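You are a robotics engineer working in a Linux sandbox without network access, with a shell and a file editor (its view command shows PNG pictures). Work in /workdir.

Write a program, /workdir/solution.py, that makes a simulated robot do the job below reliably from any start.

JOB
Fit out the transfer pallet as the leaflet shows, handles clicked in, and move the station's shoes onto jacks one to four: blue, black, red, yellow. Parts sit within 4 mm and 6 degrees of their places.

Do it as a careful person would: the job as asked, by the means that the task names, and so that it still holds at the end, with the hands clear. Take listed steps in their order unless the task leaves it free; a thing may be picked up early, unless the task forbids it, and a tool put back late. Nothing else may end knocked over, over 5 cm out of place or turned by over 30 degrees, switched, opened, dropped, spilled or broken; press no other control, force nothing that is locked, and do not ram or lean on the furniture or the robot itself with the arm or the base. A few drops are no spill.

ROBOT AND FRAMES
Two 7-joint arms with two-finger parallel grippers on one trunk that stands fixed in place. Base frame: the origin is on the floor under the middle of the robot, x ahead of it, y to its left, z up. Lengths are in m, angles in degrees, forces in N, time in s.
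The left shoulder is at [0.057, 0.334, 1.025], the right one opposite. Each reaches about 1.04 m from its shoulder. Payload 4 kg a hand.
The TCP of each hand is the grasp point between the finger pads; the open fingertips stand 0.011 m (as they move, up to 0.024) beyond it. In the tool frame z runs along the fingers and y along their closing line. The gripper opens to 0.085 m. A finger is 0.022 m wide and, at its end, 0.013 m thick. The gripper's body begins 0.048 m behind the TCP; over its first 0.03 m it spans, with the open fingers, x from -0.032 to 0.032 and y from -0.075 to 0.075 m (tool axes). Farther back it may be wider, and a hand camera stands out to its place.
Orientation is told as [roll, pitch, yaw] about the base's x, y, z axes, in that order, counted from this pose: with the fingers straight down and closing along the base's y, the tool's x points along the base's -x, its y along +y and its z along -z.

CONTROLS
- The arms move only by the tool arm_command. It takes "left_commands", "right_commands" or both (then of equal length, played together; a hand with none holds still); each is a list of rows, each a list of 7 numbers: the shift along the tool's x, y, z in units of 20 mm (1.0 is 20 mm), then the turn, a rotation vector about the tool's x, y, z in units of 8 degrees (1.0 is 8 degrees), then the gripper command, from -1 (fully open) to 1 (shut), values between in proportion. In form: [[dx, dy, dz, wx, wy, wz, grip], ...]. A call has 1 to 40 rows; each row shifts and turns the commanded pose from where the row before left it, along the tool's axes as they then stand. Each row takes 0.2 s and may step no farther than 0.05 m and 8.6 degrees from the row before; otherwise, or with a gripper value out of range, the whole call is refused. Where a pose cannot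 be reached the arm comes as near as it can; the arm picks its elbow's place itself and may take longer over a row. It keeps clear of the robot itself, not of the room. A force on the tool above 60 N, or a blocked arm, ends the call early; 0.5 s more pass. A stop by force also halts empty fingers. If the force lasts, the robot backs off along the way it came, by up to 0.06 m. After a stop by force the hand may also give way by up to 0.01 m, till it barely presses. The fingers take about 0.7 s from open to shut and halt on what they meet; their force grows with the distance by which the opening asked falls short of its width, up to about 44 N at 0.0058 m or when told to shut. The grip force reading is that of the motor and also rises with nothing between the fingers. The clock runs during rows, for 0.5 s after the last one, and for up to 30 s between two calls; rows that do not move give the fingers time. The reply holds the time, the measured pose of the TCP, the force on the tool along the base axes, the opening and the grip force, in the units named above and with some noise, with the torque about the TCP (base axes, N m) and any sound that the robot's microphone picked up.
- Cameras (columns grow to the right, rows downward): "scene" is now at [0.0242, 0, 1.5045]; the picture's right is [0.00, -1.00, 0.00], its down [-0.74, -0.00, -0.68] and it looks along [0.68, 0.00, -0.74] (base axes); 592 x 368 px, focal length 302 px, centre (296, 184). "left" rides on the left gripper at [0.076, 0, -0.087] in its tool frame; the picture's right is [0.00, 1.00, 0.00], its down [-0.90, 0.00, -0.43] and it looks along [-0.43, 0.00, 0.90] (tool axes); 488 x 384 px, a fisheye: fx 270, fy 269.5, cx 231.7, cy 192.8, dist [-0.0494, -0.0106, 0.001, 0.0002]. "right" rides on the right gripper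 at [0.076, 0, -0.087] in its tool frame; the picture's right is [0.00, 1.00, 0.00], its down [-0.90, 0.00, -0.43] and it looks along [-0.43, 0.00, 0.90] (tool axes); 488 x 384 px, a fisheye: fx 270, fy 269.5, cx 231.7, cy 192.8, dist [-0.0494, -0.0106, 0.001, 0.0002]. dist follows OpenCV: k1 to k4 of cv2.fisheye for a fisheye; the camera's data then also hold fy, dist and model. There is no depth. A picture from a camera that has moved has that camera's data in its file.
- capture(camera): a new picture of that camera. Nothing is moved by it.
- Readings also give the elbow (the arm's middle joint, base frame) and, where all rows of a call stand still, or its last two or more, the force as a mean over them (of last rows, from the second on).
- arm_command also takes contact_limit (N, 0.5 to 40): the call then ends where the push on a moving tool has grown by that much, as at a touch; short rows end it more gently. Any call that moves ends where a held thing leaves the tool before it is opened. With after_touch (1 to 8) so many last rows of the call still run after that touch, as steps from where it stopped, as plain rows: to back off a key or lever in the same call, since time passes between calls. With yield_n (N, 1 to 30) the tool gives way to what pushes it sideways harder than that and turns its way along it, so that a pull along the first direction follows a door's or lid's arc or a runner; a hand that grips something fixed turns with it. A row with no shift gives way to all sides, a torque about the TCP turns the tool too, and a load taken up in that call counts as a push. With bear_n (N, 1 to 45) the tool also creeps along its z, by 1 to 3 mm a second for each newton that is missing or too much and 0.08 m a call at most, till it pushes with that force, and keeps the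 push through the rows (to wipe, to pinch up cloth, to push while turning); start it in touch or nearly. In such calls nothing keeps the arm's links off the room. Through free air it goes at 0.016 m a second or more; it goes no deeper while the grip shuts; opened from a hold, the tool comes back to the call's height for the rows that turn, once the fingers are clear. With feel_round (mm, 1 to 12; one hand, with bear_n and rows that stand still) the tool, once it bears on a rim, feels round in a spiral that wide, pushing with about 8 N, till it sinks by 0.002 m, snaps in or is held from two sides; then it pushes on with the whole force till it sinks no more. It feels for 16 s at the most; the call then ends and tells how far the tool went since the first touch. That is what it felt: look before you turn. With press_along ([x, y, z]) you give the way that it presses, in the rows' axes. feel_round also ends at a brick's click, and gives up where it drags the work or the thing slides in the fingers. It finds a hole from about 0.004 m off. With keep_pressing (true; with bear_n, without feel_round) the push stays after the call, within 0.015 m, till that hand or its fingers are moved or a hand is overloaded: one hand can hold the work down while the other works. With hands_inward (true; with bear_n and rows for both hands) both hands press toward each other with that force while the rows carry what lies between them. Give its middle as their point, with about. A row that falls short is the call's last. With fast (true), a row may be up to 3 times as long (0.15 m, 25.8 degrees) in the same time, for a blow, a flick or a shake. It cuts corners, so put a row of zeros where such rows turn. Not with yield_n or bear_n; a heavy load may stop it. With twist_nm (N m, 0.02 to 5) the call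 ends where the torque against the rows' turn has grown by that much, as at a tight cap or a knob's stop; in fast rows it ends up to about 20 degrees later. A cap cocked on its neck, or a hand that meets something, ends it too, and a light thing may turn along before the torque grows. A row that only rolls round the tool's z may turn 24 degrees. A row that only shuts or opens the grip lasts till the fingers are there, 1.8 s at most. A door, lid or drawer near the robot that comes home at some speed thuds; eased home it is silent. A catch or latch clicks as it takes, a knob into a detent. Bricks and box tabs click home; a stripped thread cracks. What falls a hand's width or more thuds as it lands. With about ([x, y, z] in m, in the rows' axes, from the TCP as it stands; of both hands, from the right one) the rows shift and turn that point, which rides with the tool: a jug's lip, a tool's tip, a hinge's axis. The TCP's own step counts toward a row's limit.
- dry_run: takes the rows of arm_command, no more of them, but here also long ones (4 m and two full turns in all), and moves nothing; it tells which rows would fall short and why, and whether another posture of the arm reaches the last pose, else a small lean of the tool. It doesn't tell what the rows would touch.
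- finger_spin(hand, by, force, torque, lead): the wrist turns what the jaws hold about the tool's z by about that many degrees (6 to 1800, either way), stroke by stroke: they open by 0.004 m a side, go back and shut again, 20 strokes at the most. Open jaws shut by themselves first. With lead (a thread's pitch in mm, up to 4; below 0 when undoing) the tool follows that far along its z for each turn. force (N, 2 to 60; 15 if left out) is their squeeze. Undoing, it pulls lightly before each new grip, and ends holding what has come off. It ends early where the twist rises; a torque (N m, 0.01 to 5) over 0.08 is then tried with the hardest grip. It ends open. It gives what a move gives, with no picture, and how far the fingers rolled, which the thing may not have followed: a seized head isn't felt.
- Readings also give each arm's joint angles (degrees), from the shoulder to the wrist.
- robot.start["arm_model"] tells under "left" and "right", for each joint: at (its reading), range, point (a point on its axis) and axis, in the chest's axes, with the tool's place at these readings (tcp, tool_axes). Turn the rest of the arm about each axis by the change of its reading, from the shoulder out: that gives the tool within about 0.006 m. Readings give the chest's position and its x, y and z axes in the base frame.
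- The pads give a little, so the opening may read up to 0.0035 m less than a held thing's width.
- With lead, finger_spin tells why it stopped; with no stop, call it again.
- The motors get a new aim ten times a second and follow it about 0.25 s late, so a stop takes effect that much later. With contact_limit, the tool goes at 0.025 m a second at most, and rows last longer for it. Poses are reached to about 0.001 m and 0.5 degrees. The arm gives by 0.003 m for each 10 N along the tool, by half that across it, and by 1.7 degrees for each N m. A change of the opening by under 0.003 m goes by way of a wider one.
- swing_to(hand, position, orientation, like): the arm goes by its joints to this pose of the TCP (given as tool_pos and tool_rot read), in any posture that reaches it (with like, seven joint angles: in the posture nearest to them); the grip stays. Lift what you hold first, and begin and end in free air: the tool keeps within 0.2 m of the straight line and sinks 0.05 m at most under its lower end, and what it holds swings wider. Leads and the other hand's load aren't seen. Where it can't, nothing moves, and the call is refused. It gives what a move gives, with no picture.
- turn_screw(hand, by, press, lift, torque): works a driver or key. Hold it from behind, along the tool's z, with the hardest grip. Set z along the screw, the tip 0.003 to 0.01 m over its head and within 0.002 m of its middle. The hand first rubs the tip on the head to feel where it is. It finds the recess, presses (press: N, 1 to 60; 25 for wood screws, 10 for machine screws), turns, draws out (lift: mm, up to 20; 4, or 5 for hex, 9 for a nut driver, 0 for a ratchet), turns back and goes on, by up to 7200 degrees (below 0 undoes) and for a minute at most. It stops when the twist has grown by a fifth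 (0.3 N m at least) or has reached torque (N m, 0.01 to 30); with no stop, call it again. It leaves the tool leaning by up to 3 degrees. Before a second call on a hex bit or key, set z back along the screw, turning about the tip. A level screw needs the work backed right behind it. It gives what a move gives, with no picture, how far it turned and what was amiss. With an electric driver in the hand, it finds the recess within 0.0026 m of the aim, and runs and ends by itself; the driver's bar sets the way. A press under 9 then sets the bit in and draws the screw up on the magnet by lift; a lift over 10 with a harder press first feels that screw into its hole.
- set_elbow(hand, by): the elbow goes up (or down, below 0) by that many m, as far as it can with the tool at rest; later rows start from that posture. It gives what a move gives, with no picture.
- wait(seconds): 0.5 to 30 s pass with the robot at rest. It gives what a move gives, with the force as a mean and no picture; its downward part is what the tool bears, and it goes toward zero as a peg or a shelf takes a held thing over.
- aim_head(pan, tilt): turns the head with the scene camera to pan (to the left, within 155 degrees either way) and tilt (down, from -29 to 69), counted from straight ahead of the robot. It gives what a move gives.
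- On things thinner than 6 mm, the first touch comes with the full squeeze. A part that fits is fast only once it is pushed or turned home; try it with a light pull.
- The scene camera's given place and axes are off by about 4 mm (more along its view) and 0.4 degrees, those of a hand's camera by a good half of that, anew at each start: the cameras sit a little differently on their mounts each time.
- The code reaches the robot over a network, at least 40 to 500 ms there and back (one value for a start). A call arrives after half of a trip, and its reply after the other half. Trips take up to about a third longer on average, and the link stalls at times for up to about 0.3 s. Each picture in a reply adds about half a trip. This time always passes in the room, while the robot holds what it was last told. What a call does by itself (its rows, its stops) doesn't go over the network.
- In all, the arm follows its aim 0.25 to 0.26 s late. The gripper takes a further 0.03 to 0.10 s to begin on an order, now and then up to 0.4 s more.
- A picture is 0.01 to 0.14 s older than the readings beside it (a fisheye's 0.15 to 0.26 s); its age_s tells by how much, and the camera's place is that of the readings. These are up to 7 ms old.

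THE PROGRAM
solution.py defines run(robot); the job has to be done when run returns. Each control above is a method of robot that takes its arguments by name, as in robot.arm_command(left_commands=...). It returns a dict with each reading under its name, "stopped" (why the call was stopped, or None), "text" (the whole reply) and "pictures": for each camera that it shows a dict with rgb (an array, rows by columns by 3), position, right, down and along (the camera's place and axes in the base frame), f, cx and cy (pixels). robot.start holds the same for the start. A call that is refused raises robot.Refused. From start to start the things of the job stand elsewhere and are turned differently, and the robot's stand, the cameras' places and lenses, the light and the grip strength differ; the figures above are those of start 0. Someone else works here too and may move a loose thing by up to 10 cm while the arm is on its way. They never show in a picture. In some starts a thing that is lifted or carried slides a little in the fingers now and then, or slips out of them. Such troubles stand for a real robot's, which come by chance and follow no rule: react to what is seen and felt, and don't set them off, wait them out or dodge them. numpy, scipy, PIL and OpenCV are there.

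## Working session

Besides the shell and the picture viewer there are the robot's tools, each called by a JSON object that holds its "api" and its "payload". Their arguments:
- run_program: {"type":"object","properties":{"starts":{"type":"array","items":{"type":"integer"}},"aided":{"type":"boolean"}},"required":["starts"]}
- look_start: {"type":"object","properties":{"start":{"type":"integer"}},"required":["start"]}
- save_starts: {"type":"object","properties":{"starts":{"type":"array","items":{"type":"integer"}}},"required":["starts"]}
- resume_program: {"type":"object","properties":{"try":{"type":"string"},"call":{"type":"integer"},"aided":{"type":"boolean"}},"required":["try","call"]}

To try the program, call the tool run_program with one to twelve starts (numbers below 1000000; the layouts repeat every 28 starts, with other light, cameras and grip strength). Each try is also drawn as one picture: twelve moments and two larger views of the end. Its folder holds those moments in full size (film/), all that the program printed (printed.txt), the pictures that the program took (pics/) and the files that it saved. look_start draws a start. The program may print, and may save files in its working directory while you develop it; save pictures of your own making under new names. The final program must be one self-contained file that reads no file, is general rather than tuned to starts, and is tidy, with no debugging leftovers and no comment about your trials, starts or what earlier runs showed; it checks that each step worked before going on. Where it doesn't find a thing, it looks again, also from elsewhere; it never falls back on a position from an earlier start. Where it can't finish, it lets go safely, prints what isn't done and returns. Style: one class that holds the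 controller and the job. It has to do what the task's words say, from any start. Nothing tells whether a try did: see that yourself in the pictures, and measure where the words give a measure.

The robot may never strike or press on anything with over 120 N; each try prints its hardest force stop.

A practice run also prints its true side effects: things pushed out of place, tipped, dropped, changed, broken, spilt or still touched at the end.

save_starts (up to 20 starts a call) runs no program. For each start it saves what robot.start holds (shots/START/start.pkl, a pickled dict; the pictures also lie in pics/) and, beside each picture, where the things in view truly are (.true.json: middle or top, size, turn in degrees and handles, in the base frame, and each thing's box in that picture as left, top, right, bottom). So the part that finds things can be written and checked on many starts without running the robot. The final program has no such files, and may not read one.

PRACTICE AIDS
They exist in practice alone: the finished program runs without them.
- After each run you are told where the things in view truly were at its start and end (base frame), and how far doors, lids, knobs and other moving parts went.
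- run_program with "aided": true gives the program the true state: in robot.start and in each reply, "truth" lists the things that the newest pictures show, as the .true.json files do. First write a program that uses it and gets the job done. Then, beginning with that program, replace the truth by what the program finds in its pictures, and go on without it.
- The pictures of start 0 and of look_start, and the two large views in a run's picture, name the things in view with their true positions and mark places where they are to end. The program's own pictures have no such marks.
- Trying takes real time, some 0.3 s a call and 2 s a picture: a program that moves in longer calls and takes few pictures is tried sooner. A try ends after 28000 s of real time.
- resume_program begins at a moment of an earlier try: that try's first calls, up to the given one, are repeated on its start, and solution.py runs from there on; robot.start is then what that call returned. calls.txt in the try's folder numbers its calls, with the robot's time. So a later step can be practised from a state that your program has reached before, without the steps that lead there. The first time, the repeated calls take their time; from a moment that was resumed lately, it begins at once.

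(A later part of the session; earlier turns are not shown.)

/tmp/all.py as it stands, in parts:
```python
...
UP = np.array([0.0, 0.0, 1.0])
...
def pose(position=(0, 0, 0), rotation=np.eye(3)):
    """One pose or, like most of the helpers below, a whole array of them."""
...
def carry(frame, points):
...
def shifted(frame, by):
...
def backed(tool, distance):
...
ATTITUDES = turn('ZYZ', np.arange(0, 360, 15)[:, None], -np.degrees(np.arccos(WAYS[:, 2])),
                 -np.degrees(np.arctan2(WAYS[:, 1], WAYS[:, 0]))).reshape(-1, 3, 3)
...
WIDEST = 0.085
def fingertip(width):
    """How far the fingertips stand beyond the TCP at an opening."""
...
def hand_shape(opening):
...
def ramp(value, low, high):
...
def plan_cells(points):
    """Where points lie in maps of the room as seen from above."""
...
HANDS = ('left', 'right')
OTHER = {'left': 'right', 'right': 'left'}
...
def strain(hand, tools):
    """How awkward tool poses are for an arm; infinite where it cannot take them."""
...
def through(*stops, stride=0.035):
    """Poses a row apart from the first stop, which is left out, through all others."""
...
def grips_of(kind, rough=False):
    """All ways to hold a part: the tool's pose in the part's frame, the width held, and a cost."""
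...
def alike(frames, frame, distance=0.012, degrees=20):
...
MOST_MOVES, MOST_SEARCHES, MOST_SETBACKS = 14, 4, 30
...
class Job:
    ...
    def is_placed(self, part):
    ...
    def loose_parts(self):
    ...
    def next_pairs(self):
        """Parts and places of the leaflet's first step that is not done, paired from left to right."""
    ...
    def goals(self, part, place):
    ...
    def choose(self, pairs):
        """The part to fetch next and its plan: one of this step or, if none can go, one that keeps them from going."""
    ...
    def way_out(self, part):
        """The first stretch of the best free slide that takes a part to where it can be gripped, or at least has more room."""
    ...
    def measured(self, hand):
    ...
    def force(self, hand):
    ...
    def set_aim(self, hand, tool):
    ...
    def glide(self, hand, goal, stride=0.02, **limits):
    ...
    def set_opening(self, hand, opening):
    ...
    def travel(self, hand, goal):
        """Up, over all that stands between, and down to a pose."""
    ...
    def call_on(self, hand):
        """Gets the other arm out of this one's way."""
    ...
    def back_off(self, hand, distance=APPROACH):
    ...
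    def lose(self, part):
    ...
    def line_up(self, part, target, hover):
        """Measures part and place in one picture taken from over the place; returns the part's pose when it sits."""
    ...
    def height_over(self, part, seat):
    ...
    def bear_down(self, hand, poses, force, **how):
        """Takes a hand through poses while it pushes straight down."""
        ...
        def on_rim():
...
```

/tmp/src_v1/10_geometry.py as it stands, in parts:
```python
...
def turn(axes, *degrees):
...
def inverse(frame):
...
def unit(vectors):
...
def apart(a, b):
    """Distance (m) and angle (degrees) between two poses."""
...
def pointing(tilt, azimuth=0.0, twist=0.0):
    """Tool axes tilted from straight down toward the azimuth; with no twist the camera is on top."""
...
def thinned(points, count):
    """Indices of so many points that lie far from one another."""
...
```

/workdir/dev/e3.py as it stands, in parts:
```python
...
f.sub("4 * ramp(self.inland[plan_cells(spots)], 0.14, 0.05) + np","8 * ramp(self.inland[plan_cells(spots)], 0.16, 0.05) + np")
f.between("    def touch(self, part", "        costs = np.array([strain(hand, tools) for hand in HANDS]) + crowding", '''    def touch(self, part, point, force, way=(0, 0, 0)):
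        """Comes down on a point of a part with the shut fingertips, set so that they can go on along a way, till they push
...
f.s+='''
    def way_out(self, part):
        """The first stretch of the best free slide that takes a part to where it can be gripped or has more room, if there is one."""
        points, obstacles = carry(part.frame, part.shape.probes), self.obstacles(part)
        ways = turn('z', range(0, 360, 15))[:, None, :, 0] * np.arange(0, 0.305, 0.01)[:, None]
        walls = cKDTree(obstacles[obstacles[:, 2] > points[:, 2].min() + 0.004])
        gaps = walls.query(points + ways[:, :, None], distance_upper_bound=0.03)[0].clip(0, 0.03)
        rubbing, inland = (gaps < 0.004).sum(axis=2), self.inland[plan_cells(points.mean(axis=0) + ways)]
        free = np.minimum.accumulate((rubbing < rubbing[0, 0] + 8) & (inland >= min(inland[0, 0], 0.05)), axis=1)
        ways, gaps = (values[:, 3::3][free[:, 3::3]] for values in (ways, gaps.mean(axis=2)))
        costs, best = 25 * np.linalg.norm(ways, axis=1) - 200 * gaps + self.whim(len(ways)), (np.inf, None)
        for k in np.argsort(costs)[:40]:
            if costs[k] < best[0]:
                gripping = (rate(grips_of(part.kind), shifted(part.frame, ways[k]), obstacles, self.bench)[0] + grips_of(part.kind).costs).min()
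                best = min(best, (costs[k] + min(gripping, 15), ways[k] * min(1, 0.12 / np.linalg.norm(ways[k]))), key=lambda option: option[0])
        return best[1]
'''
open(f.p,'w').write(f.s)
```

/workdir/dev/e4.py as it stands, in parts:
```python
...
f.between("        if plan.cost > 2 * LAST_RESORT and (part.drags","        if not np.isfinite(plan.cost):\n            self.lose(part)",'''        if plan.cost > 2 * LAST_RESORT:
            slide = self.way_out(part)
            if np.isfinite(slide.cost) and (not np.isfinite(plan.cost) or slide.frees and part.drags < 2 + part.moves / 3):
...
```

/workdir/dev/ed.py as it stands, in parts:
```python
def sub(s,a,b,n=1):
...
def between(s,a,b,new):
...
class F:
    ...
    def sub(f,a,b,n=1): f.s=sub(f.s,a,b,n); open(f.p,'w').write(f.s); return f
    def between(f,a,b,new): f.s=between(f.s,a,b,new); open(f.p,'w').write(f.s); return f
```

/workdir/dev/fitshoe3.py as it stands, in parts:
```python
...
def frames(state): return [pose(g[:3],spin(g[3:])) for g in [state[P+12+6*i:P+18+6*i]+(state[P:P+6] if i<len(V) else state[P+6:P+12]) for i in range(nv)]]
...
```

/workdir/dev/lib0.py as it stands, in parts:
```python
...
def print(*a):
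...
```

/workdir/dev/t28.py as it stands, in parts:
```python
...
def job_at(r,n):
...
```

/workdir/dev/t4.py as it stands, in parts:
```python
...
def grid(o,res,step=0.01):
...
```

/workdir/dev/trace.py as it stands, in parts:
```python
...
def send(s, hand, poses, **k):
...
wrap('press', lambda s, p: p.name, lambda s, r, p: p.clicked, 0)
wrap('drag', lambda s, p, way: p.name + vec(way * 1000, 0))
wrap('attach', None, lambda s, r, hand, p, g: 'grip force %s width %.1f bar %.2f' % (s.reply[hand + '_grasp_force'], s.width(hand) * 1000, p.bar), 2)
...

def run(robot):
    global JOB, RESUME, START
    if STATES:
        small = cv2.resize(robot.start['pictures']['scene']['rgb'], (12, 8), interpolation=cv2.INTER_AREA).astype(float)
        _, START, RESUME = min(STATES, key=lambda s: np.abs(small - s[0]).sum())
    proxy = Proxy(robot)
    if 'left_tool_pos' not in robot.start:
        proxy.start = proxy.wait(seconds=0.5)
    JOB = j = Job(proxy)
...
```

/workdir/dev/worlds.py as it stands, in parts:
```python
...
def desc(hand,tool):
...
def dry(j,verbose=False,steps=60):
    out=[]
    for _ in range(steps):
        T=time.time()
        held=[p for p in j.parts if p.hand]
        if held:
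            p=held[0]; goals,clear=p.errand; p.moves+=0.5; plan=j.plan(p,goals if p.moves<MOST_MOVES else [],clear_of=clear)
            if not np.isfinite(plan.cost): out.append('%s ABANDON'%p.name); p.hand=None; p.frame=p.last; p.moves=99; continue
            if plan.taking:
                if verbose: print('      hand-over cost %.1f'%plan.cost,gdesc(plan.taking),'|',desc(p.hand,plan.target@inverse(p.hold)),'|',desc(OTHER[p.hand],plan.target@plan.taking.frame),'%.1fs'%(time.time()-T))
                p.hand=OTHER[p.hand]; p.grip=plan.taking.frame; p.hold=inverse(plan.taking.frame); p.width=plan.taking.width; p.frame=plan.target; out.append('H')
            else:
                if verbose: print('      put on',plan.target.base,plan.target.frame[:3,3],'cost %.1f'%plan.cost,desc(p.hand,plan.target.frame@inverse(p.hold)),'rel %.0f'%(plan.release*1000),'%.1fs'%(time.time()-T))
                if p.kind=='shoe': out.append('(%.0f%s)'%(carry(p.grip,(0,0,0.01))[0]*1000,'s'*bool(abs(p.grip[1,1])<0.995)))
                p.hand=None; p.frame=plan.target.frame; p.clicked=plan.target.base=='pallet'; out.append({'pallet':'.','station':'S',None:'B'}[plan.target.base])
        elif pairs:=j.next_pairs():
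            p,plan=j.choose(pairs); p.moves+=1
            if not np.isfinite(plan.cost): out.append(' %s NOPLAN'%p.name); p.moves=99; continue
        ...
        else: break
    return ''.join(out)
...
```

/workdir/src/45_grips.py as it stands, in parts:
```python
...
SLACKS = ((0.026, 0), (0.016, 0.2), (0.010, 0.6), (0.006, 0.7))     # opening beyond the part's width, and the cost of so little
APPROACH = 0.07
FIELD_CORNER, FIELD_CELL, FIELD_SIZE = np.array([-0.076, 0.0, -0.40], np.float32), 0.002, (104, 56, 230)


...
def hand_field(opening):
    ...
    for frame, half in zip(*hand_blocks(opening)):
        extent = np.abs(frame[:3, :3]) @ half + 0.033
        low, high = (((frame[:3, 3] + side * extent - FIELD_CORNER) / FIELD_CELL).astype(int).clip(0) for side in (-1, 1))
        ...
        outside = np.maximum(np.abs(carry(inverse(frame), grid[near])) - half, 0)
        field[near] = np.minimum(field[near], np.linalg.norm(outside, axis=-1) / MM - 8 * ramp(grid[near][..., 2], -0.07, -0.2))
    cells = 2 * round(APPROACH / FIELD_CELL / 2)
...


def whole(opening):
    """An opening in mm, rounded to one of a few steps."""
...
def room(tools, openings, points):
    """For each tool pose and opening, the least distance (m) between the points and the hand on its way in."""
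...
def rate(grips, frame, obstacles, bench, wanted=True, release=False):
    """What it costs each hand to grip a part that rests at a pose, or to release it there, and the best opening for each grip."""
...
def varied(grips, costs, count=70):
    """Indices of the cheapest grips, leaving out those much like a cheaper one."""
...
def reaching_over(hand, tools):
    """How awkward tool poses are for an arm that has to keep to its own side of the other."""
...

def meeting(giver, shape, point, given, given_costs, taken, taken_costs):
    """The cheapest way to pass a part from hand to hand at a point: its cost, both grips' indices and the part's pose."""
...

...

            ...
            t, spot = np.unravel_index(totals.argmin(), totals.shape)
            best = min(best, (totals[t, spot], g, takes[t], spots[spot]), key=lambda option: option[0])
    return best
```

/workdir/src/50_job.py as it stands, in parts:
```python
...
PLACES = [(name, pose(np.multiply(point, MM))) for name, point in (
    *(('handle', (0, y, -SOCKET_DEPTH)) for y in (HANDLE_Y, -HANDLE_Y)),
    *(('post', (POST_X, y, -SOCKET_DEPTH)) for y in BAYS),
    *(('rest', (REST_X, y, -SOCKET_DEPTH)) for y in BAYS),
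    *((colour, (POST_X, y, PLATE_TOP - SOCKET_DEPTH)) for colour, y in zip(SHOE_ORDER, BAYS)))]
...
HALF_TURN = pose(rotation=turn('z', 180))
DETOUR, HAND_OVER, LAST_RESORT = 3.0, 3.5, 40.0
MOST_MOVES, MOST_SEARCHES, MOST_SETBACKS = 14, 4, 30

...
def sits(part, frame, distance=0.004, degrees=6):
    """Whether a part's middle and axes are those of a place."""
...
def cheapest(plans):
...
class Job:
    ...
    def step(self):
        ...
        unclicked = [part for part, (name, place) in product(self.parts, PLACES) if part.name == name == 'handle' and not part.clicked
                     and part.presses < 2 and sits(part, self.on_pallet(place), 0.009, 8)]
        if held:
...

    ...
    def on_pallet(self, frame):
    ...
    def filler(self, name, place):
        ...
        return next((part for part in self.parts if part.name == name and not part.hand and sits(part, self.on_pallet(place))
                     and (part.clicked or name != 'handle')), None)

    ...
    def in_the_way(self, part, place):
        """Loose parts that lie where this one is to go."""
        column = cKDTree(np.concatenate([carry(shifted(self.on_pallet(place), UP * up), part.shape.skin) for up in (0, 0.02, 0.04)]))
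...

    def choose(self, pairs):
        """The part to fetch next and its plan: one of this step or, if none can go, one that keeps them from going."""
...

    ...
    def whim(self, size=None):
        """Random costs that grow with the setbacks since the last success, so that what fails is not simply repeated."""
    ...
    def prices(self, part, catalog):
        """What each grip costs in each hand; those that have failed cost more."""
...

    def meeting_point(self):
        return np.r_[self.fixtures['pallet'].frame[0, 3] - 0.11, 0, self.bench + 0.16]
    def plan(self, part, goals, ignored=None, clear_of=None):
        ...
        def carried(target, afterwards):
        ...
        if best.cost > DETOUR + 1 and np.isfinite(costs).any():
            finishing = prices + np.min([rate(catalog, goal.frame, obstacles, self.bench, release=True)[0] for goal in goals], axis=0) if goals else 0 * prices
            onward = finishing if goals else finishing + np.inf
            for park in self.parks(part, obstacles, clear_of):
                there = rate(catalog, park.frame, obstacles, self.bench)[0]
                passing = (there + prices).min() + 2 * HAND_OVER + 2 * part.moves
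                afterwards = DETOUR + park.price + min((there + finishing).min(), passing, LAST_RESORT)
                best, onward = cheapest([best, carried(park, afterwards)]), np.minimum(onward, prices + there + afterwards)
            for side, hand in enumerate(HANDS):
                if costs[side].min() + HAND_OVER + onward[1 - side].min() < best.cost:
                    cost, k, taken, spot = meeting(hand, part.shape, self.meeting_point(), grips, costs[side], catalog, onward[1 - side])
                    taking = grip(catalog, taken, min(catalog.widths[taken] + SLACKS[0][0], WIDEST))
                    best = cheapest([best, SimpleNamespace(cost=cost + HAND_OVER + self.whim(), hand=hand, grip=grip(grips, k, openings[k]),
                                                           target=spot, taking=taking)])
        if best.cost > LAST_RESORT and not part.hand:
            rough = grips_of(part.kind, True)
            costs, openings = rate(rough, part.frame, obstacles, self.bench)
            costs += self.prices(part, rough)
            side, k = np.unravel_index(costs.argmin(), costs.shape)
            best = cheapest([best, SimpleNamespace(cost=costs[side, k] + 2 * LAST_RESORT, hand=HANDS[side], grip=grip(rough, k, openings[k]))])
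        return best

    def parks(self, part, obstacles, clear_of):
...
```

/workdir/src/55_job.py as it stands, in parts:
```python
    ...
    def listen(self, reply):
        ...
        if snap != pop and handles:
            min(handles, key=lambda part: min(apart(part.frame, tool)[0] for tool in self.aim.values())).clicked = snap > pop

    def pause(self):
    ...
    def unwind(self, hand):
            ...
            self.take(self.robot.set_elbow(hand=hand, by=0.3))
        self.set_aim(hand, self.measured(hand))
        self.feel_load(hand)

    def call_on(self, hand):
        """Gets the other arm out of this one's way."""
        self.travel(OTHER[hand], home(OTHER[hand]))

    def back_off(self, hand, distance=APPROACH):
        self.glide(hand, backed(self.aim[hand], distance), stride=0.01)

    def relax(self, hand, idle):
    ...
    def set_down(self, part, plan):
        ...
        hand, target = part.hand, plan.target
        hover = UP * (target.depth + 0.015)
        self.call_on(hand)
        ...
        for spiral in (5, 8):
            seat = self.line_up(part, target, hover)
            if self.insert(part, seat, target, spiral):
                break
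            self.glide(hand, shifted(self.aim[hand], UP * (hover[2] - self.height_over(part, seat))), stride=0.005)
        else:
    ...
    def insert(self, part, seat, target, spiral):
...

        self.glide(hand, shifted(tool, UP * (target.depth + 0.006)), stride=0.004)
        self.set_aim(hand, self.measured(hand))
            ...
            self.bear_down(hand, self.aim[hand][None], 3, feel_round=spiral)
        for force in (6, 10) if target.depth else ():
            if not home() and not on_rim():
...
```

```bash
cd /workdir/dev; rm -rf src_020; cp -r ../src src_020; cat ed.py; python3 - <<'E'
from ed import F
f=F('45')
f.between('def meeting(', '        best = min(best, (totals[t, spot], g, takes[t], spots[spot]), key=lambda option: option[0])\n    return best', '''XX''') if False else None
s=open('../src/45_grips.py').read()
i=s.index('def meeting(')
s=s[:i]+'''def meetings(giver, shape, point, given, given_costs, taken, taken_costs):
    """For some of the giving hand's grips, the cheapest way to pass a part on at a point: what that and the other hand's grip
    cost, both grips' indices and the part's pose."""
    spots = pose(point, ATTITUDES) @ pose(-shape.middle)

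    def gaps(moving, some, standing, one):
        skin = carry(standing.frames[one], hand_shape(whole(standing.widths[one]).item()).skin)
        return room(moving.frames[some], moving.widths[some] + SLACKS[0][0], skin)

    gives, takes = varied(given, given_costs), varied(taken, taken_costs)
    if len(gives) and len(takes):
        gap = np.minimum([gaps(taken, takes, given, g) for g in gives], np.transpose([gaps(given, gives, taken, t) for t in takes]))
        pairs = np.where(gap > 0.005 + given.margin, 3 * ramp(gap, 0.025, 0.008), np.inf) + taken_costs[takes]
        tools = spots @ taken.frames[takes, None]
        taking = (reaching_over(OTHER[giver], tools) + reaching_over(OTHER[giver], shifted(backed(tools, APPROACH), UP * 0.02))) / 2
        for g, costs, giving in zip(gives, pairs, reaching_over(giver, spots @ given.frames[gives, None])):
            totals = HAND_OVER + costs[:, None] + 0.5 * (giving + taking)
            t, spot = np.unravel_index(totals.argmin(), totals.shape)
            yield totals[t, spot], g, takes[t], spots[spot]
'''
s=s.replace("APPROACH = 0.07\nFIELD_CORNER, FIELD_CELL, FIELD_SIZE = np.array([-0.076, 0.0, -0.40], np.float32), 0.002, (104, 56, 230)",
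"APPROACH = 0.07\nDETOUR, HAND_OVER, LAST_RESORT = 3.0, 3.5, 40.0        # what it costs to set a part down, to pass it on, and to see no way on\nFIELD_CORNER, FIELD_CELL, FIELD_SIZE = np.array([-0.092, 0.0, -0.40], np.float32), 0.002, (114, 56, 230)")
s=s.replace("@ half + 0.033","@ half + 0.045").replace("8 * ramp(grid[near][..., 2], -0.07, -0.2)","20 * ramp(grid[near][..., 2], -0.07, -0.28)")
open('../src/45_grips.py','w').write(s)
f=F('50')
f.sub("DETOUR, HAND_OVER, LAST_RESORT = 3.0, 3.5, 40.0\n","")
s=open('../src/50_job.py').read()
a=s.index("            onward = finishing if goals else finishing + np.inf\n"); b=s.index("        if best.cost > LAST_RESORT and not part.hand:")
s=s[:a]+'''            onward = finishing if goals else finishing + np.inf
            parks = [(park, prices + rate(catalog, park.frame, obstacles, self.bench)[0]) for park in self.parks(part, obstacles, clear_of)]
            for further in (False, True):
                for side, hand in enumerate(HANDS if further else ()):
                    handy = np.min([prices + 2, *(there for _, there in parks)], axis=0)
                    for cost, k, _, _ in meetings(hand, part.shape, self.meeting_point(), catalog, handy[side], catalog, onward[1 - side]):
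                        finishing[side, k] = min(finishing[side, k], prices[side, k] + cost)
                    onward = np.minimum(onward, finishing)
                for park, there in parks:
                    afterwards = DETOUR + park.price + min((there - prices + finishing).min(), LAST_RESORT + 10 * abs(park.frame[1, 3]))
                    best, onward = cheapest([best, carried(park, afterwards)]), np.minimum(onward, there + afterwards)
                for side, hand in enumerate(HANDS):
                    if costs[side].min() + HAND_OVER + onward[1 - side].min() < best.cost:
                        for cost, k, taken, spot in meetings(hand, part.shape, self.meeting_point(), grips, costs[side], catalog, onward[1 - side]):
                            taking = grip(catalog, taken, min(catalog.widths[taken] + SLACKS[0][0], WIDEST))
                            best = cheapest([best, SimpleNamespace(cost=costs[side, k] + cost + self.whim(), hand=hand,
                                                                   grip=grip(grips, k, openings[k]), target=spot, taking=taking)])
                if best.cost < 5 * DETOUR or not goals:
                    break
'''+s[b:]
open('../src/50_job.py','w').write(s)
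E
cat > t51.py <<'E'
from worlds import *
for a in sys.argv[1:]:
    if a=='v': continue
    name,n=a.split(':'); j=job_at(Run(name),int(n)); T=time.time(); j.setbacks=0
    for p in j.parts: p.moves=0; p.clicked=p.clicked or p.kind=='handle' and any(sits(p,j.on_pallet(pl)) for nm,pl in PLACES[:2])
    print(a,dry(j,'v' in sys.argv,steps=14),'%.0fs'%(time.time()-T),flush=True)
E
for r in 143 147; do ./ov.sh 020_start$r | grep -B3 -A8 "INJECT" | head -44; echo; done
```

```text
def sub(s,a,b,n=1):
    assert s.count(a)>=1,a
    assert n==0 or s.count(a)==n,(s.count(a),a)
    return s.replace(a,b)
def between(s,a,b,new):
    i=s.index(a); k=s.index(b,i) if b else len(s)
    return s[:i]+new+s[k:]
class F:
    def __init__(f,name):
        import glob; f.p=glob.glob('/workdir/src/%s*'%name)[0] if name[0].isdigit() else '/workdir/dev/'+name; f.s=open(f.p).read()
    def sub(f,a,b,n=1): f.s=sub(f.s,a,b,n); open(f.p,'w').write(f.s); return f
    def between(f,a,b,new): f.s=between(f.s,a,b,new); open(f.p,'w').write(f.s); return f
#54 fetch handle [592 -380 744][90 0 0] c0.6 right at [5 0 36] w 14 o 40 tilt 15 az 90 s0.5
#70 set_down c0.0 pallet [759 -442 750] tilt 15 az -0 s0.0
#71 INJECT [681 -418 789][41 4 0]
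#72 lose handle [681 -418 789][41 4 0]
SETBACK the handle has left the right hand
#87 search -> | [698 -397 750][84 1 -88] (19s)
#87 fetch handle [698 -397 750][84 1 -88] cinf 
#87 drag handle[-31 -116 0]
#93 lose handle [667 -512 750][84 1 -88]
#108 search -> | [668 -508 748][74 0 -91] (17s)
#108 fetch handle [593 -255 744][-90 0 0] c8.8 right at [-17 0 36] w 14 o 40 tilt 15 az -90 s0.1

#54 fetch handle [592 -380 744][90 0 0] c0.5 right at [-5 0 36] w 14 o 40 tilt 15 az -90 s0.4
#70 set_down c0.0 pallet [760 -442 750][180 0 0] tilt 15 az -1 s0.0
#71 INJECT [732 -431 788][166 -2 -1]
SETBACK the handle has slid in the fingers
#87 set_down c0.0 pallet [760 -442 750][180 0 0] tilt 13 az -3 s0.0
#89 lose handle [712 -251 821][-146 4 -8]
SETBACK the handle has left the right hand
#104 search -> | [716 -295 771][15 0 -90] (25s)
#104 fetch handle [716 -295 771][15 0 -90] c21.3 right at [-18 3 54] w 15 o 40 tilt 0 az -58 s0.0
#119 set_down c22.8 None [630 -550 745][0 0 -88] tilt 5 az 67 s0.0
#128 fetch handle [592 -255 744][-90 0 0] c6.7 left at [-25 0 55] w 14 o 40 tilt 60 az -90 s0.5
--
SETBACK the handle has slid in the fingers
#162 set_down c5.0 pallet [760 -48 750] tilt 60 az -0 s0.9
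SETBACK the handle has slid in the fingers
#168 INJECT [723 -42 921][98 73 -29]
#169 lose handle [723 -42 921][98 73 -29]
SETBACK the handle has left the left hand
#184 lose rest [525 41 740][65 0 0]
#184 search -> rest| [554 -24 759][-30 1 -87] (36s)
#200 search -> rest|  (42s)
#228 search -> rest|  (50s)
#243 search -> rest|  (45s)
#271 search -> rest|  (64s)
```

```bash
cd /workdir/dev; cat common.py | head -30; ls ../runs/020_start143/state01* ../runs/020_start147/state01* | sed 's/.*start//' | tr '\n' ' '; (python3 t51.py 020_start143:108 020_start144:993 > /tmp/a.txt 2>&1 &) ; python3 t51.py 020_start147:104 020_start150:673; sleep 20; cat /tmp/a.txt
```

```text
import sys,glob,pickle,os,json,time
def text(f):
    s=open(f).read()
    if '@@SHOE@@' in s: s=s.replace('@@SHOE@@',open('/workdir/dev/shoe_table.txt').read().rstrip())
    return s
def srcs(*names):
    g=sys._getframe(1).f_globals
    src='\n'.join(text(f) for f in sorted(glob.glob('/workdir/src/*.py')) if not names or any(n in f for n in names))
    open('/tmp/all.py','w').write(src); exec(compile(src,'/tmp/all.py','exec'),g)
    exec(compile(open('/workdir/dev/draw.py').read(),'draw.py','exec'),g)
def load(f): return pickle.load(open(f,'rb'))
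143/state0108.z 143/state0123.z 143/state0150.z 143/state0165.z 143/state0181.z 143/state0190.z 147/state0104.z 147/state0119.z 147/state0128.z 147/state0144.z 147/state0148.z 147/state0167.z 147/state0169.z 147/state0184.z 020_start147:104  hr17HH. hl6. pr1. pr0. pr3. pl6B 52s
020_start150:673  pr48B pr44B pr44B pr44B pr44B pr44B pr44B 217s
020_start143:108  hr9H. hr15HH. pl3. pr2. pr0. pr4 42s
020_start144:993  hr52B hr52B hr52B hr52B hr52B hr52B hr52B 100s
```

```bash
cd /workdir/dev; python3 - <<'E'
from ed import F
f=F('50')
f.between("            finishing = prices + np.min(", "        if best.cost > LAST_RESORT and not part.hand:", '''            finishing = self.leaving(part, goals, obstacles) if goals else 0 * prices
            onward = prices + (finishing if goals else np.inf)
            parks = [(park, prices + rate(catalog, park.frame, obstacles, self.bench)[0]) for park in self.parks(part, obstacles, clear_of)]
            for further in (False, True):
                for side, hand in enumerate(HANDS if further else ()):
                    handy = np.min([prices + 2, *(there for _, there in parks)], axis=0)
                    for cost, k, _, _ in meetings(hand, part.shape, self.meeting_point(), catalog, handy[side], catalog, onward[1 - side]):
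                        finishing[side, k] = min(finishing[side, k], cost)
                    onward = np.minimum(onward, prices + finishing)
                for park, there in parks:
                    afterwards = DETOUR + park.price + min((there + finishing).min(), LAST_RESORT + 10 * abs(park.frame[1, 3]))
                    best, onward = cheapest([best, carried(park, afterwards)]), np.minimum(onward, there + afterwards)
                for side, hand in enumerate(HANDS):
                    if costs[side].min() + HAND_OVER + onward[1 - side].min() < best.cost:
                        for cost, k, taken, spot in meetings(hand, part.shape, self.meeting_point(), grips, costs[side], catalog, onward[1 - side]):
                            taking = grip(catalog, taken, min(catalog.widths[taken] + SLACKS[0][0], WIDEST))
                            best = cheapest([best, SimpleNamespace(cost=costs[side, k] + cost + self.whim(), hand=hand,
                                                                   grip=grip(grips, k, openings[k]), target=spot, taking=taking)])
                if best.cost < 5 * DETOUR or not goals:
                    break
''')
f.sub("    def meeting_point(self):", '''    def leaving(self, part, goals, obstacles):
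        """What it costs each hand to leave a part at a goal with each grip."""
        return np.min([rate(grips_of(part.kind), goal.frame, obstacles, self.bench, release=True)[0] for goal in goals], axis=0)

    def meeting_point(self):''')
f.between('''        """Loose parts that lie where this one is to go."""''', "    def choose(", '''        """Loose parts that lie where this one is to go, or else shoes that leave the hands no room there."""
        seat = self.on_pallet(place)
        column = cKDTree(np.concatenate([carry(shifted(seat, UP * up), part.shape.skin) for up in (0, 0.02, 0.04)]))
        loose = [other for other in self.loose_parts() if other is not part and column.query(carry(other.frame, other.shape.skin))[0].min() < 0.004]
        shoes = [other for other in self.parts if other.kind == 'shoe' != part.kind and self.is_placed(other) and abs(other.frame[1, 3] - seat[1, 3]) < 0.1]
        return loose or (shoes if shoes and np.isinf(self.leaving(part, self.goals(part, place), self.obstacles(part))).all() else [])

''')
f.sub("and (part.clicked or name != 'handle')), None)","and (name != 'handle' or part.clicked or part.presses >= MOST_PRESSES)), None)")
f.sub("and part.presses < 2 and","and part.presses < MOST_PRESSES and")
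f.sub("MOST_MOVES, MOST_SEARCHES, MOST_SETBACKS = 14, 4, 30","MOST_MOVES, MOST_SEARCHES, MOST_PRESSES, MOST_SETBACKS = 14, 4, 2, 30")
f.sub("drags=0","pushes=0")
f.between("    def way_out(", None, '''    def way_out(self, part):
        """The best push along the start of a free slide that takes a part to where it can be gripped, or at least has more room."""
        points, obstacles = carry(part.frame, part.shape.probes), self.obstacles(part)
        ways = turn('z', range(0, 360, 15))[:, None, :, 0] * np.arange(0, 0.305, 0.01)[:, None]
        walls = cKDTree(obstacles[obstacles[:, 2] > points[:, 2].min() + 0.004])
        gaps = walls.query(points + ways[:, :, None], distance_upper_bound=0.03)[0].clip(0, 0.03)
        rubbing, inland = (gaps < 0.004).sum(axis=2), self.inland[plan_cells(points.mean(axis=0) + ways)]
        free = np.minimum.accumulate((rubbing < rubbing[0, 0] + 8) & (inland >= min(inland[0, 0], 0.07)), axis=1)
        ways, gaps = (values[:, 3::3][free[:, 3::3]] for values in (ways, gaps.mean(axis=2)))
        catalog, lengths = grips_of(part.kind), np.linalg.norm(ways, axis=1)
        costs, best = 25 * lengths - 200 * gaps + self.whim(len(ways)) + self.chance.uniform(0, part.pushes, len(ways)), cheapest([])
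        for k in np.argsort(costs)[:60]:
            if costs[k] < best.cost:
                gripping = (rate(catalog, shifted(part.frame, ways[k]), obstacles, self.bench)[0] + catalog.costs).min()
                if costs[k] + min(gripping, 15) < best.cost:
                    push = self.pushing(part, ways[k] * min(1, 0.09 / lengths[k]))
                    push.cost, push.frees = push.cost + costs[k] + min(gripping, 15), gripping < 15
                    best = cheapest([best, push])
        return best

    def pushing(self, part, way):
        """Where the shut fingertips best stand to push a part along a level way: low, and in line with its middle."""
        points, facing = carry(part.frame, part.shape.skin), part.shape.skin_normals @ part.frame[:3, :3].T @ unit(way)
        aside = np.abs(np.cross(points - points.mean(axis=0), unit(way))[:, 2]) / part.shape.radius
        behind = np.flatnonzero((facing < -0.4) & (aside < 0.6))
        behind = behind[thinned(points[behind], 20)]
        tips = points[behind] - 0.022 * unit(way) - 0.006 * UP
        tips[:, 2] = tips[:, 2].clip(self.bench + 0.005)
        best = self.poking(part, tips, 6 * aside[behind] + 2 * (1 + facing[behind]) + 20 * (tips[:, 2] - points[:, 2].min()), way)
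        best.way = way + 0.01 * unit(way)
        return best

    def poking(self, part, points, prices, way):
        """The best hand and pose to bring the shut fingertips to one of some points and on along a way."""
        rotations = pointing(*np.meshgrid((5, 15, 25, 35, 45), range(-90, 91, 30), range(-150, 151, 30))).reshape(-1, 3, 3)
        tools = backed(pose(points[:, None], rotations), fingertip(0)).reshape(-1, 4, 4)
        costs = np.repeat(prices, len(rotations)) + 5 * (1 + tools[:, 2, 2]) + self.whim(len(tools))
        costs = costs + [np.maximum(strain(hand, tools), strain(hand, shifted(tools, way))) for hand in HANDS]
        obstacles, best = self.obstacles(part), cheapest([])
        obstacles = obstacles[np.linalg.norm(obstacles - part.frame[:3, 3], axis=1) < 0.4]
        own, stops = carry(part.frame, part.shape.skin), np.linspace((0, 0, 0), way, 1 + int(np.linalg.norm(way) / 0.02))
        for side, k in zip(*np.unravel_index(np.argsort(costs, axis=None), costs.shape)):
            if costs[side, k] >= best.cost:
                break
            if room(tools[k, None], [0], own)[0] > 0.002 and (gap := room(shifted(tools[k], stops), np.zeros(len(stops)), obstacles).min()):
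                best = cheapest([best, SimpleNamespace(cost=costs[side, k] + 4 * ramp(gap, 0.012, 0) ** 2, hand=HANDS[side], tool=tools[k])])
        return best
''')
f=F('55')
f.between("    def touch(self", "def run(robot)", '''    def poke(self, plan, way, force):
        """Brings the shut fingertips to a pose, goes on along a way till they push with a force, and backs off."""
        self.call_on(plan.hand)
        self.travel(plan.hand, backed(plan.tool, APPROACH))
        self.set_opening(plan.hand, 0.0)
        if self.glide(plan.hand, plan.tool, stride=0.005, contact_limit=5):
            self.glide(plan.hand, shifted(plan.tool, way), stride=0.004, contact_limit=force)
            self.glide(plan.hand, shifted(self.aim[plan.hand], -0.006 * unit(way)))
        self.back_off(plan.hand)

    def press(self, part):
        """Presses a handle that stands in its holes till it clicks."""
        part.presses += 1
        points = carry(part.frame, [(x, 0, part.shape.vertices[:, 2].max() + 0.012) for x in (0, -0.015, 0.015)])
        plan = self.poking(part, points, (0, 1, 1), np.zeros(3))
        if np.isfinite(plan.cost):
            self.poke(plan, -UP * 0.035, 10 + 10 * part.presses)

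    def push(self, part, plan):
        """Pushes a part along the bench, then looks where it has got to."""
        part.pushes += 1
        self.poke(plan, plan.way, 8)
        part.frame = shifted(part.frame, 0.7 * plan.way)
        self.lose(part)


''')
f.between("            slide = self.way_out(part)", "        if not np.isfinite(plan.cost):", '''            push = self.way_out(part)
            if np.isfinite(push.cost) and (not np.isfinite(plan.cost) or push.frees and part.pushes < 2 + part.moves / 3):
                return self.push(part, push)
''')
f.sub('''            min(handles, key=lambda part: min(apart(part.frame, tool)[0] for tool in self.aim.values())).clicked = snap > pop
''','''            handle = min(handles, key=lambda part: min(apart(part.frame, tool)[0] for tool in self.aim.values()))
            handle.clicked, handle.presses = snap > pop, 0
''')
f.sub('''        hover = UP * (target.depth + 0.015)''','''        hover = UP * (target.depth + 0.018)''')
f.sub('''            seat = self.line_up(part, target, hover)
''','''            seat = self.line_up(part, target, hover)
            if not alike(inverse(part.hold), plan.grip.frame, 0.006, 4.5):
                return
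''')
f.between("        self.glide(hand, shifted(tool, UP * (target.depth + 0.006)), stride=0.004)", "        for force in (6, 10)", '''        self.set_aim(hand, self.measured(hand))
        idle = self.force(hand)
        self.send(hand, through(self.aim[hand], shifted(tool, UP * (target.depth + 0.01)), shifted(tool, -UP * 0.008), stride=0.0015), contact_limit=3)
        if target.depth and on_rim():
            touch = self.height_over(part, seat)
            self.bear_down(hand, self.aim[hand][None], 3, feel_round=spiral)
            if touch > target.depth + 0.002 and touch - self.height_over(part, seat) > 0.75 * target.depth:      # it hangs lower than it seemed
                part.frame = shifted(part.frame, UP * (target.depth - touch))
                part.hold = inverse(self.aim[hand]) @ part.frame
''')
f=F('trace')
E
sed -i "s/wrap('drag', lambda s, p, way: p.name + vec(way \* 1000, 0))/wrap('push', lambda s, p, plan: '%s %s cost %.1f at %s %s %s' % (p.name, vec(plan.way * 1000, 0), plan.cost, vec(carry(plan.tool, (0, 0, 0.025)) * 1000, 0), plan.hand, tooldesc(plan.hand, plan.tool)))/" trace.py; sed -i 's/|drag|/|push|/' ov.sh; grep -n "def thinned" -A10 ../src/10_geometry.py
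cat > t47.py <<'E'
from worlds import *
for a in sys.argv[1:]:
    name,n=a.split(':'); j=job_at(Run(name),int(n)); j.setbacks=0; T=time.time(); p,plan=j.choose(j.next_pairs()); t1=time.time()-T; p.pushes=0
    w=j.way_out(p); print(a,p.name,(p.frame[:3,3]*1000).round(),'plan %.1f (%.0fs)'%(plan.cost,t1),'%.1f'%w.cost,*((w.frees,(w.way*1000).round(),(carry(w.tool,(0,0,0.025))*1000).round(),w.hand,desc(w.hand,w.tool)) if np.isfinite(w.cost) else ()),'%.0fs'%(time.time()-T-t1),flush=True)
E
(python3 t47.py 020_start153:528 020_start143:87 020_start141:889 > /tmp/a.txt 2>&1 &); python3 t47.py 020_start144:607 020_start144:655  018_start117:484; sleep 10; cat /tmp/a.txt
```

```text
186:def thinned(points, count):
187-    """Indices of so many points that lie far from one another."""
188-    chosen, distance = [0], np.full(len(points), np.inf)
189-    for _ in range(min(count, len(points)) - 1):
190-        distance = np.minimum(distance, np.linalg.norm(points - points[chosen[-1]], axis=1))
191-        chosen.append(distance.argmax())
192-    return np.array(chosen)
193-
194-
195-def hidden(eye, points, corners, slack=0.0012):
196-    """Which points lie behind a triangle as seen from the eye."""
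020_start144:607 red [625.  22. 758.] plan 92.2 (20s) 7.5 True [-28. -28.   0.] [674.  81. 752.] right tilt 25 az -30 str 0.6 54s
020_start144:655 red [625.  25. 776.] plan 90.9 (1s) 3.8 True [-40.   0.   0.] [767.  41. 789.] left tilt 15 az -60 str 0.6 160s
018_start117:484 blue [818. 179. 784.] plan 9.3 (7s) -2.6 True [40.  0.  0.] [649. 178. 847.] left tilt 5 az -90 str 0.0 57s
020_start153:528 red [736. 443. 755.] plan 93.9 (14s) 2.1 True [-40.   0.   0.] [770. 370. 771.] left tilt 15 az -30 str 0.0 31s
020_start143:87 handle [ 698. -397.  750.] plan inf (7s) 0.0 True [  -0. -100.    0.] [ 645. -321.  749.] right tilt 5 az -30 str 0.0 61s
020_start141:889 yellow [869. -30. 823.] plan inf (2s) 12.5 False [40.  0.  0.] [696.  -1. 762.] right tilt 15 az 0 str 0.1 24sTraceback (most recent call last):
  File "<stdin>", line 141, in <module>
  File "/workdir/dev/ed.py", line 10, in __init__
    import glob; f.p=glob.glob('/workdir/src/%s*'%name)[0] if name[0].isdigit() else '/workdir/dev/'+name; f.s=open(f.p).read()
                                                                                                               ~~~~^^^^^
FileNotFoundError: [Errno 2] No such file or directory: '/workdir/dev/trace'
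```

```bash
cd /workdir/dev; python3 - <<'E'
from ed import F
f=F('50')
f.between("        catalog, lengths = grips_of(part.kind), np.linalg.norm(ways, axis=1)", "    def pushing(", '''        catalog, lengths = grips_of(part.kind), np.linalg.norm(ways, axis=1)
        costs, pushes = 25 * lengths - 200 * gaps + self.whim(len(ways)) + self.chance.uniform(0, part.pushes, len(ways)), []
        gripping = {k: min((rate(catalog, shifted(part.frame, ways[k]), obstacles, self.bench)[0] + catalog.costs).min(), 15) for k in np.argsort(costs)[:50]}
        for k in sorted(gripping, key=lambda k: costs[k] + gripping[k]):
            if len(pushes) < 6 and all(unit(ways[k]) @ unit(push.way) < 0.9 for push in pushes):
                push = self.pushing(part, ways[k] * min(1, 0.09 / lengths[k]))
                push.cost, push.frees = push.cost + costs[k] + gripping[k], gripping[k] < 15
                pushes.append(push)
        return cheapest(pushes)

''')
f.sub("range(-90, 91, 30), range(-150, 151, 30))).reshape(-1, 3, 3)\n        tools = backed(pose(points[:, None]","range(-90, 91, 30), range(-135, 136, 45))).reshape(-1, 3, 3)\n        tools = backed(pose(points[:, None]")
f.sub("np.argsort(costs, axis=None), costs.shape","np.argsort(costs, axis=None)[:4000], costs.shape")
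E
(python3 t47.py 020_start153:528 020_start143:87 020_start141:889 > /tmp/a.txt 2>&1 &); python3 t47.py 020_start144:607 020_start144:655 ; sleep 10; cat /tmp/a.txt; cat t39.py
```

```text
020_start144:607 red [625.  22. 758.] plan 92.2 (24s) 8.4 True [-35.  20.   0.] [741.  31. 794.] left tilt 15 az -60 str 0.2 47s
020_start144:655 red [625.  25. 776.] plan 90.9 (2s) 4.1 True [-40.   0.   0.] [767.  41. 789.] left tilt 15 az -30 str 0.2 35s
020_start153:528 red [736. 443. 755.] plan 93.9 (21s) 2.1 True [-40.   0.   0.] [770. 370. 771.] left tilt 15 az -30 str 0.0 5s
020_start143:87 handle [ 698. -397.  750.] plan inf (9s) 4.2 True [-26. -97.   0.] [ 653. -322.  745.] right tilt 5 az -90 str 0.0 12s
020_start141:889 yellow [869. -30. 823.] plan inf (3s) 12.5 False [40.  0.  0.] [696.  -1. 762.] right tilt 15 az 0 str 0.1 17s
import re,glob,sys
for f in sorted(glob.glob('/workdir/runs/01[3-9]*/log.txt')+glob.glob('/workdir/runs/02*/log.txt')):
    L=open(f).read().split('\n'); out=None
    for l in L:
        m=re.search(r'fetch (\w+) (\[.*?\])(\[.*?\]) cost \S+ (\w+) at (\[.*?\]) z (\[.*?\]) y (\[.*?\]) w (\d+)',l)
        if m:
            if out: print(out)
            out=None
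            if m[1] in('blue','black','red','yellow') and m[3]=='[0 0 0]': out='%s %s %s %s y%s w%s'%(f.split('/')[-2].replace('_start','/'),m[1][:3],m[4][0],m[5],m[7],m[8])
        if out:
            m=re.search(r'grip force (\S+) width (\S+)',l)
            if m: out+=' F%s/%s'%(m[1],m[2])
            m=re.search(r'sight_load.* y(-?\d+) t(\d+)',l)
            if m: out+=' t%s'%m[2]
            m=re.search(r'insert -> (\w)',l)
            if m: out+=' I'+m[1]
            if 'hand_over' in l and 'cost' in l: out+=' HO'
            if 'has left' in l: out+=' LEFT'; print(out); out=None
    if out: print(out)
```

```bash
cd /workdir/dev; python3 t39.py | grep -E "^0(18|19|20)" | cut -c1-110; (python3 worlds.py 0 1 2 3 4 5 6 7 8 9 10 11 12 13 > /tmp/w1.txt 2>&1 &); (python3 worlds.py 14 15 16 17 18 19 20 21 22 23 24 25 26 27 > /tmp/w2.txt 2>&1 &)
```

```text
018/112 blu l [-14 -1 56] y[0 -1 0] w43 F34.2/44.7 t1 t1 IT
018/112 bla r [-14 0 56] y[0.1 -1 -0.1] w43 F34.1/43.8 t0 t0 IT
018/112 yel l [-14 -1 56] y[0 -1 0] w43 F35.1/44.9 t1 t1 IT
018/112 yel r [-14 0 56] y[0.1 -1 -0.1] w43 F34.8/44.2 t0 t0 IT
018/118 blu l [-14 -2 57] y[-0.1 -1 0.1] w46 F21.3/46.1 t18 t19 t2 IT
018/118 blu l [-14 -2 57] y[-0.1 -1 0.1] w46 F23.0/46.2 t1 t19 t1 IT
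018/118 blu l [-10 -3 50] y[-0.1 -1 0.1] w48 F21.9/46.4 t15 t1 IT
018/118 blu l [-14 -2 57] y[-0.1 -1 0.1] w46 F21.4/46.7 t16 t2 IT
018/118 blu l [-10 -3 50] y[-0.1 -1 0.1] w48 F21.9/46.8 t2 t1 IT
018/118 blu l [-14 -2 57] y[-0.1 -1 0.1] w46 F22.5/46.7 t2 t22 t1 IT
018/118 blu l [-14 -2 57] y[-0.1 -1 0.1] w46 F22.0/46.8 t15 t0 IT
018/118 blu l [-14 -2 57] y[-0.1 -1 0.1] w46 F21.9/46.3 t2 t3 IT
018/123 blu l [-18 -2 63] y[-0.1 -1 0.1] w45 F39.0/45.7 t0 t0 IT
018/123 bla r [-14 -1 56] y[0 -1 0] w43 F37.9/44.4 t0 LEFT
018/123 yel l [-14 -1 56] y[0 -1 0] w43 F38.0/44.8 t1 t2 IT
018/123 yel l [-14 -1 56] y[0 -1 0] w43 F37.2/44.8 t1 t1 IT
018/123 yel l [-14 -1 56] y[0 -1 0] w43 F37.6/44.7 t1 t1 IT
018/123 yel l [-14 -1 56] y[0 -1 0] w43 F37.7/44.4 t1 t1 IT
018/123 yel l [-14 -1 56] y[0 -1 0] w43 F37.8/44.8 t2 t2 IT
018/123 yel l [-14 -1 56] y[0 -1 0] w43 F37.8/45.2 t1 t1 IT
018/123 yel l [-14 -1 56] y[0 -1 0] w43 F37.5/44.3 t0 t0 IT
018/123 yel l [-14 -1 56] y[0 -1 0] w43 F37.4/44.4 t1 t1 IT
018/123 yel l [-14 -1 56] y[0 -1 0] w43 F37.3/44.7 LEFT
018/123 red l [-1 -1 57] y[0 -1 0] w44 F38.0/45.1 t1 t1 IT
018/123 red r [-14 -1 56] y[0 -1 0] w43 F37.6/44.6 t0 t1 IT
018/125 blu l [-14 -2 57] y[-0.1 -1 0.1] w46 F19.1/45.9 t13 t1 IT
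018/125 blu l [-14 -2 57] y[-0.1 -1 0.1] w46 F19.5/46.1 t2 t3 t13 IF t13 t1 IT
018/125 blu l [-14 -2 57] y[-0.1 -1 0.1] w46 F19.6/45.9 t14 t1 IT
018/125 blu l [-14 -2 57] y[-0.1 -1 0.1] w46 F19.7/46.1 t15 t0 IT
018/125 blu l [-14 -2 57] y[-0.1 -1 0.1] w46 F19.2/46.0 t8 t3 IT
018/125 bla r [-14 -1 56] y[0 -1 0] w43 F19.3/44.3 t1 t1 IT
018/125 yel r [-90 2 70] y[0 -1 0] w66 F19.8/64.0 t4 LEFT
018/125 blu l [-18 -2 63] y[-0.1 -1 0.1] w45 F19.0/46.1 t1 t19 t3 t11 IF t18 HO
018/125 bla r [-14 -1 56] y[0 -1 0] w43 F19.8/44.8 t2 t3 IT
018/128 blu l [-14 -2 57] y[-0.1 -1 0.1] w46 F18.4/46.2 t14 t1 IT
018/128 blu l [-14 -2 57] y[-0.1 -1 0.1] w46 F19.1/47.0 t15 t9 t5 t7 IT
018/128 bla r [-14 -1 56] y[0 -1 0] w43 F19.9/44.8 t1 t1 IT
018/128 yel r [-28 -1 61] y[0.1 -1 -0.1] w44 F20.1/42.9 t1 t1 IT
018/133 blu l [-14 -2 57] y[-0.1 -1 0.1] w46 F21.4/45.9 t1 t2 t12 IF t12 t10 t9 t19 IF t1 t2 t1 t9 t18 HO HO H
018/133 blu l [-1 -1 49] y[0 -1 0] w44 F22.1/44.3 t13 HO F21.3/63.7 t32 t71 HO F21.0/43.6 t77 t2 IT
018/133 bla r [-17 -1 62] y[0 -1 0] w43 F21.6/43.9 t3 t5 t3 t11 IF t14 t4 t2 t52 IF t53 HO LEFT
018/134 blu r [-20 -1 67] y[0.1 -1 -0.1] w41 F41.7/43.1 t0 t0 IT
018/134 bla r [-14 -1 56] y[0 -1 0] w43 F41.6/44.5 t0 t1 IT
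018/134 yel r [-14 -1 56] y[0 -1 0] w43 F41.4/44.7 t11 t5 t2 IT
019/118 bla r [-22 -2 62] y[0 -1 0] w43 F22.7/44.1 t0 t1 t1 IT
019/118 bla r [-14 -1 58] y[0 -1 0] w44 F22.8/44.8 t6 t6 t2 IT
019/118 bla r [-18 0 60] y[0.1 -1 -0.1] w43 F23.4/43.2 t1 t1 t1 IT
019/118 bla r [-24 0 56] y[0.1 -1 -0.1] w43 F22.6/43.5 t0 t0 t1 IT
019/118 bla r [-28 -3 54] y[0 -1 0] w44 F22.6/44.9 t1 t1 t2 IT
019/118 bla r [-20 -2 56] y[0 -1 0] w44 F22.5/44.6 t2 t2 t3 IT
019/118 bla r [-62 1 58] y[0 -1 0] w63 F22.7/62.2 t0 t2 t0 IT
019/118 bla r [-92 2 62] y[0 -1 0] w66 F22.1/63.1 t0 t2 t0 IT
019/125 bla r [-18 -1 55] y[0 -1 0] w44
019/125 bla r [-28 -3 55] y[0 -1 0] w44 F19.1/44.9 t9 t10
019/128 bla r [-14 -1 56] y[0 -1 0] w43 F19.9/44.9 t2 t4 t4 IT
019/128 bla r [-24 -2 56] y[0 -1 0] w44 F19.1/44.7 t1 t2 t2 IT
019/128 bla r [-32 -2 58] y[0 -1 0] w46 F19.1/44.8 t0 t0 t1 IT
019/128 bla r [-9 -1 57] y[0 -1 0] w44 F19.5/44.5 t0 t1 t1 IT
019/128 bla r [-18 -1 59] y[0 -1 0] w43 F19.7/44.7 t1 t4 t1 IT
019/128 bla r [-40 -2 62] y[0 -1 0] w51 F19.2/49.2 t1 t1 t1 t11 IF t11
020/141 blu l [-20 -1 67] y[0.1 -1 0] w41 F30.0/43.9 t8 t1 IT
020/141 blu l [-20 -1 67] y[0.1 -1 0] w41 F30.5/43.3 t0 t1 IT
020/141 bla r [-25 0 56] y[0.1 -1 -0.1] w44 F30.5/43.6 t1 t1 IT
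020/141 red r [-25 0 56] y[0.1 -1 -0.1] w44 F31.1/43.3 t1 t1 IT
020/141 blu r [-25 -1 56] y[0.1 -1 0] w43 F30.1/43.6 t1 t1 IT
020/141 red r [-26 -1 56] y[0.1 -1 0] w43 F30.5/44.1 t0 t0 IT
020/142 bla l [-28 -1 62] y[0.1 -1 0] w43 F28.4/43.6 t1 t1 IT
020/142 blu r [-20 -1 67] y[0.1 -1 0] w41 F28.6/43.9 t5 t5 t11 IF t10 t1 IT
020/142 bla l [-28 -1 62] y[0.1 -1 0] w43 F28.6/43.3 t1 t1 IT
020/142 bla r [-28 -1 62] y[0.1 -1 0] w43 F28.5/43.4 t2 t1 IT
020/142 yel r [-25 0 56] y[0.1 -1 -0.1] w44 F28.8/43.4 t1 t0 IT
020/144 blu l [-25 -1 56] y[0.1 -1 0] w43 F31.2/44.4 t1 LEFT
020/144 bla l [-28 -1 62] y[0.1 -1 0] w43 F30.5/43.6 t1 t1 IT
020/144 bla l [-25 -1 56] y[0.1 -1 0] w43 F30.9/44.4 t1 t1 IT
020/144 bla r [-25 0 56] y[0.1 -1 -0.1] w44 F30.3/43.2 t0 t0 IT
020/144 yel r [-20 -1 67] y[0.1 -1 -0.1] w41 F30.8/42.7 t1 t0 IT
020/146 blu l [-20 -1 67] y[0.1 -1 0] w41 F35.1/43.7 t1 t1 IT
020/146 bla r [-25 0 56] y[0.1 -1 -0.1] w44 F35.3/43.4 t2 t0 IT
020/146 yel r [-16 -1 63] y[0.1 -1 -0.1] w42 F35.6/43.2 t0 t5 IT
020/147 blu l [-20 -1 67] y[0.1 -1 0] w41 F23.1/43.4 t1 t2 t11 IF t11 t61 HO HO HO HO HO LEFT
020/150 blu l [-20 -1 67] y[0.1 -1 0] w41 F43.2/43.3 t1 t1 IT
020/150 bla r [-25 0 56] y[0.1 -1 -0.1] w44 F43.2/43.2 t0 t1 IT
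020/153 blu l [-20 -1 67] y[0.1 -1 0] w41 F37.7/43.9 t1 t1 IT
020/153 bla r [-25 0 56] y[0.1 -1 -0.1] w44 F38.2/43.7 t0 t1 IT
020/153 red r [-25 0 56] y[0.1 -1 -0.1] w44 F38.5/43.7 t0 t1 IT
020/153 yel r [-16 -1 63] y[0.1 -1 -0.1] w42 F37.8/43.6 t1 t1 IT
```

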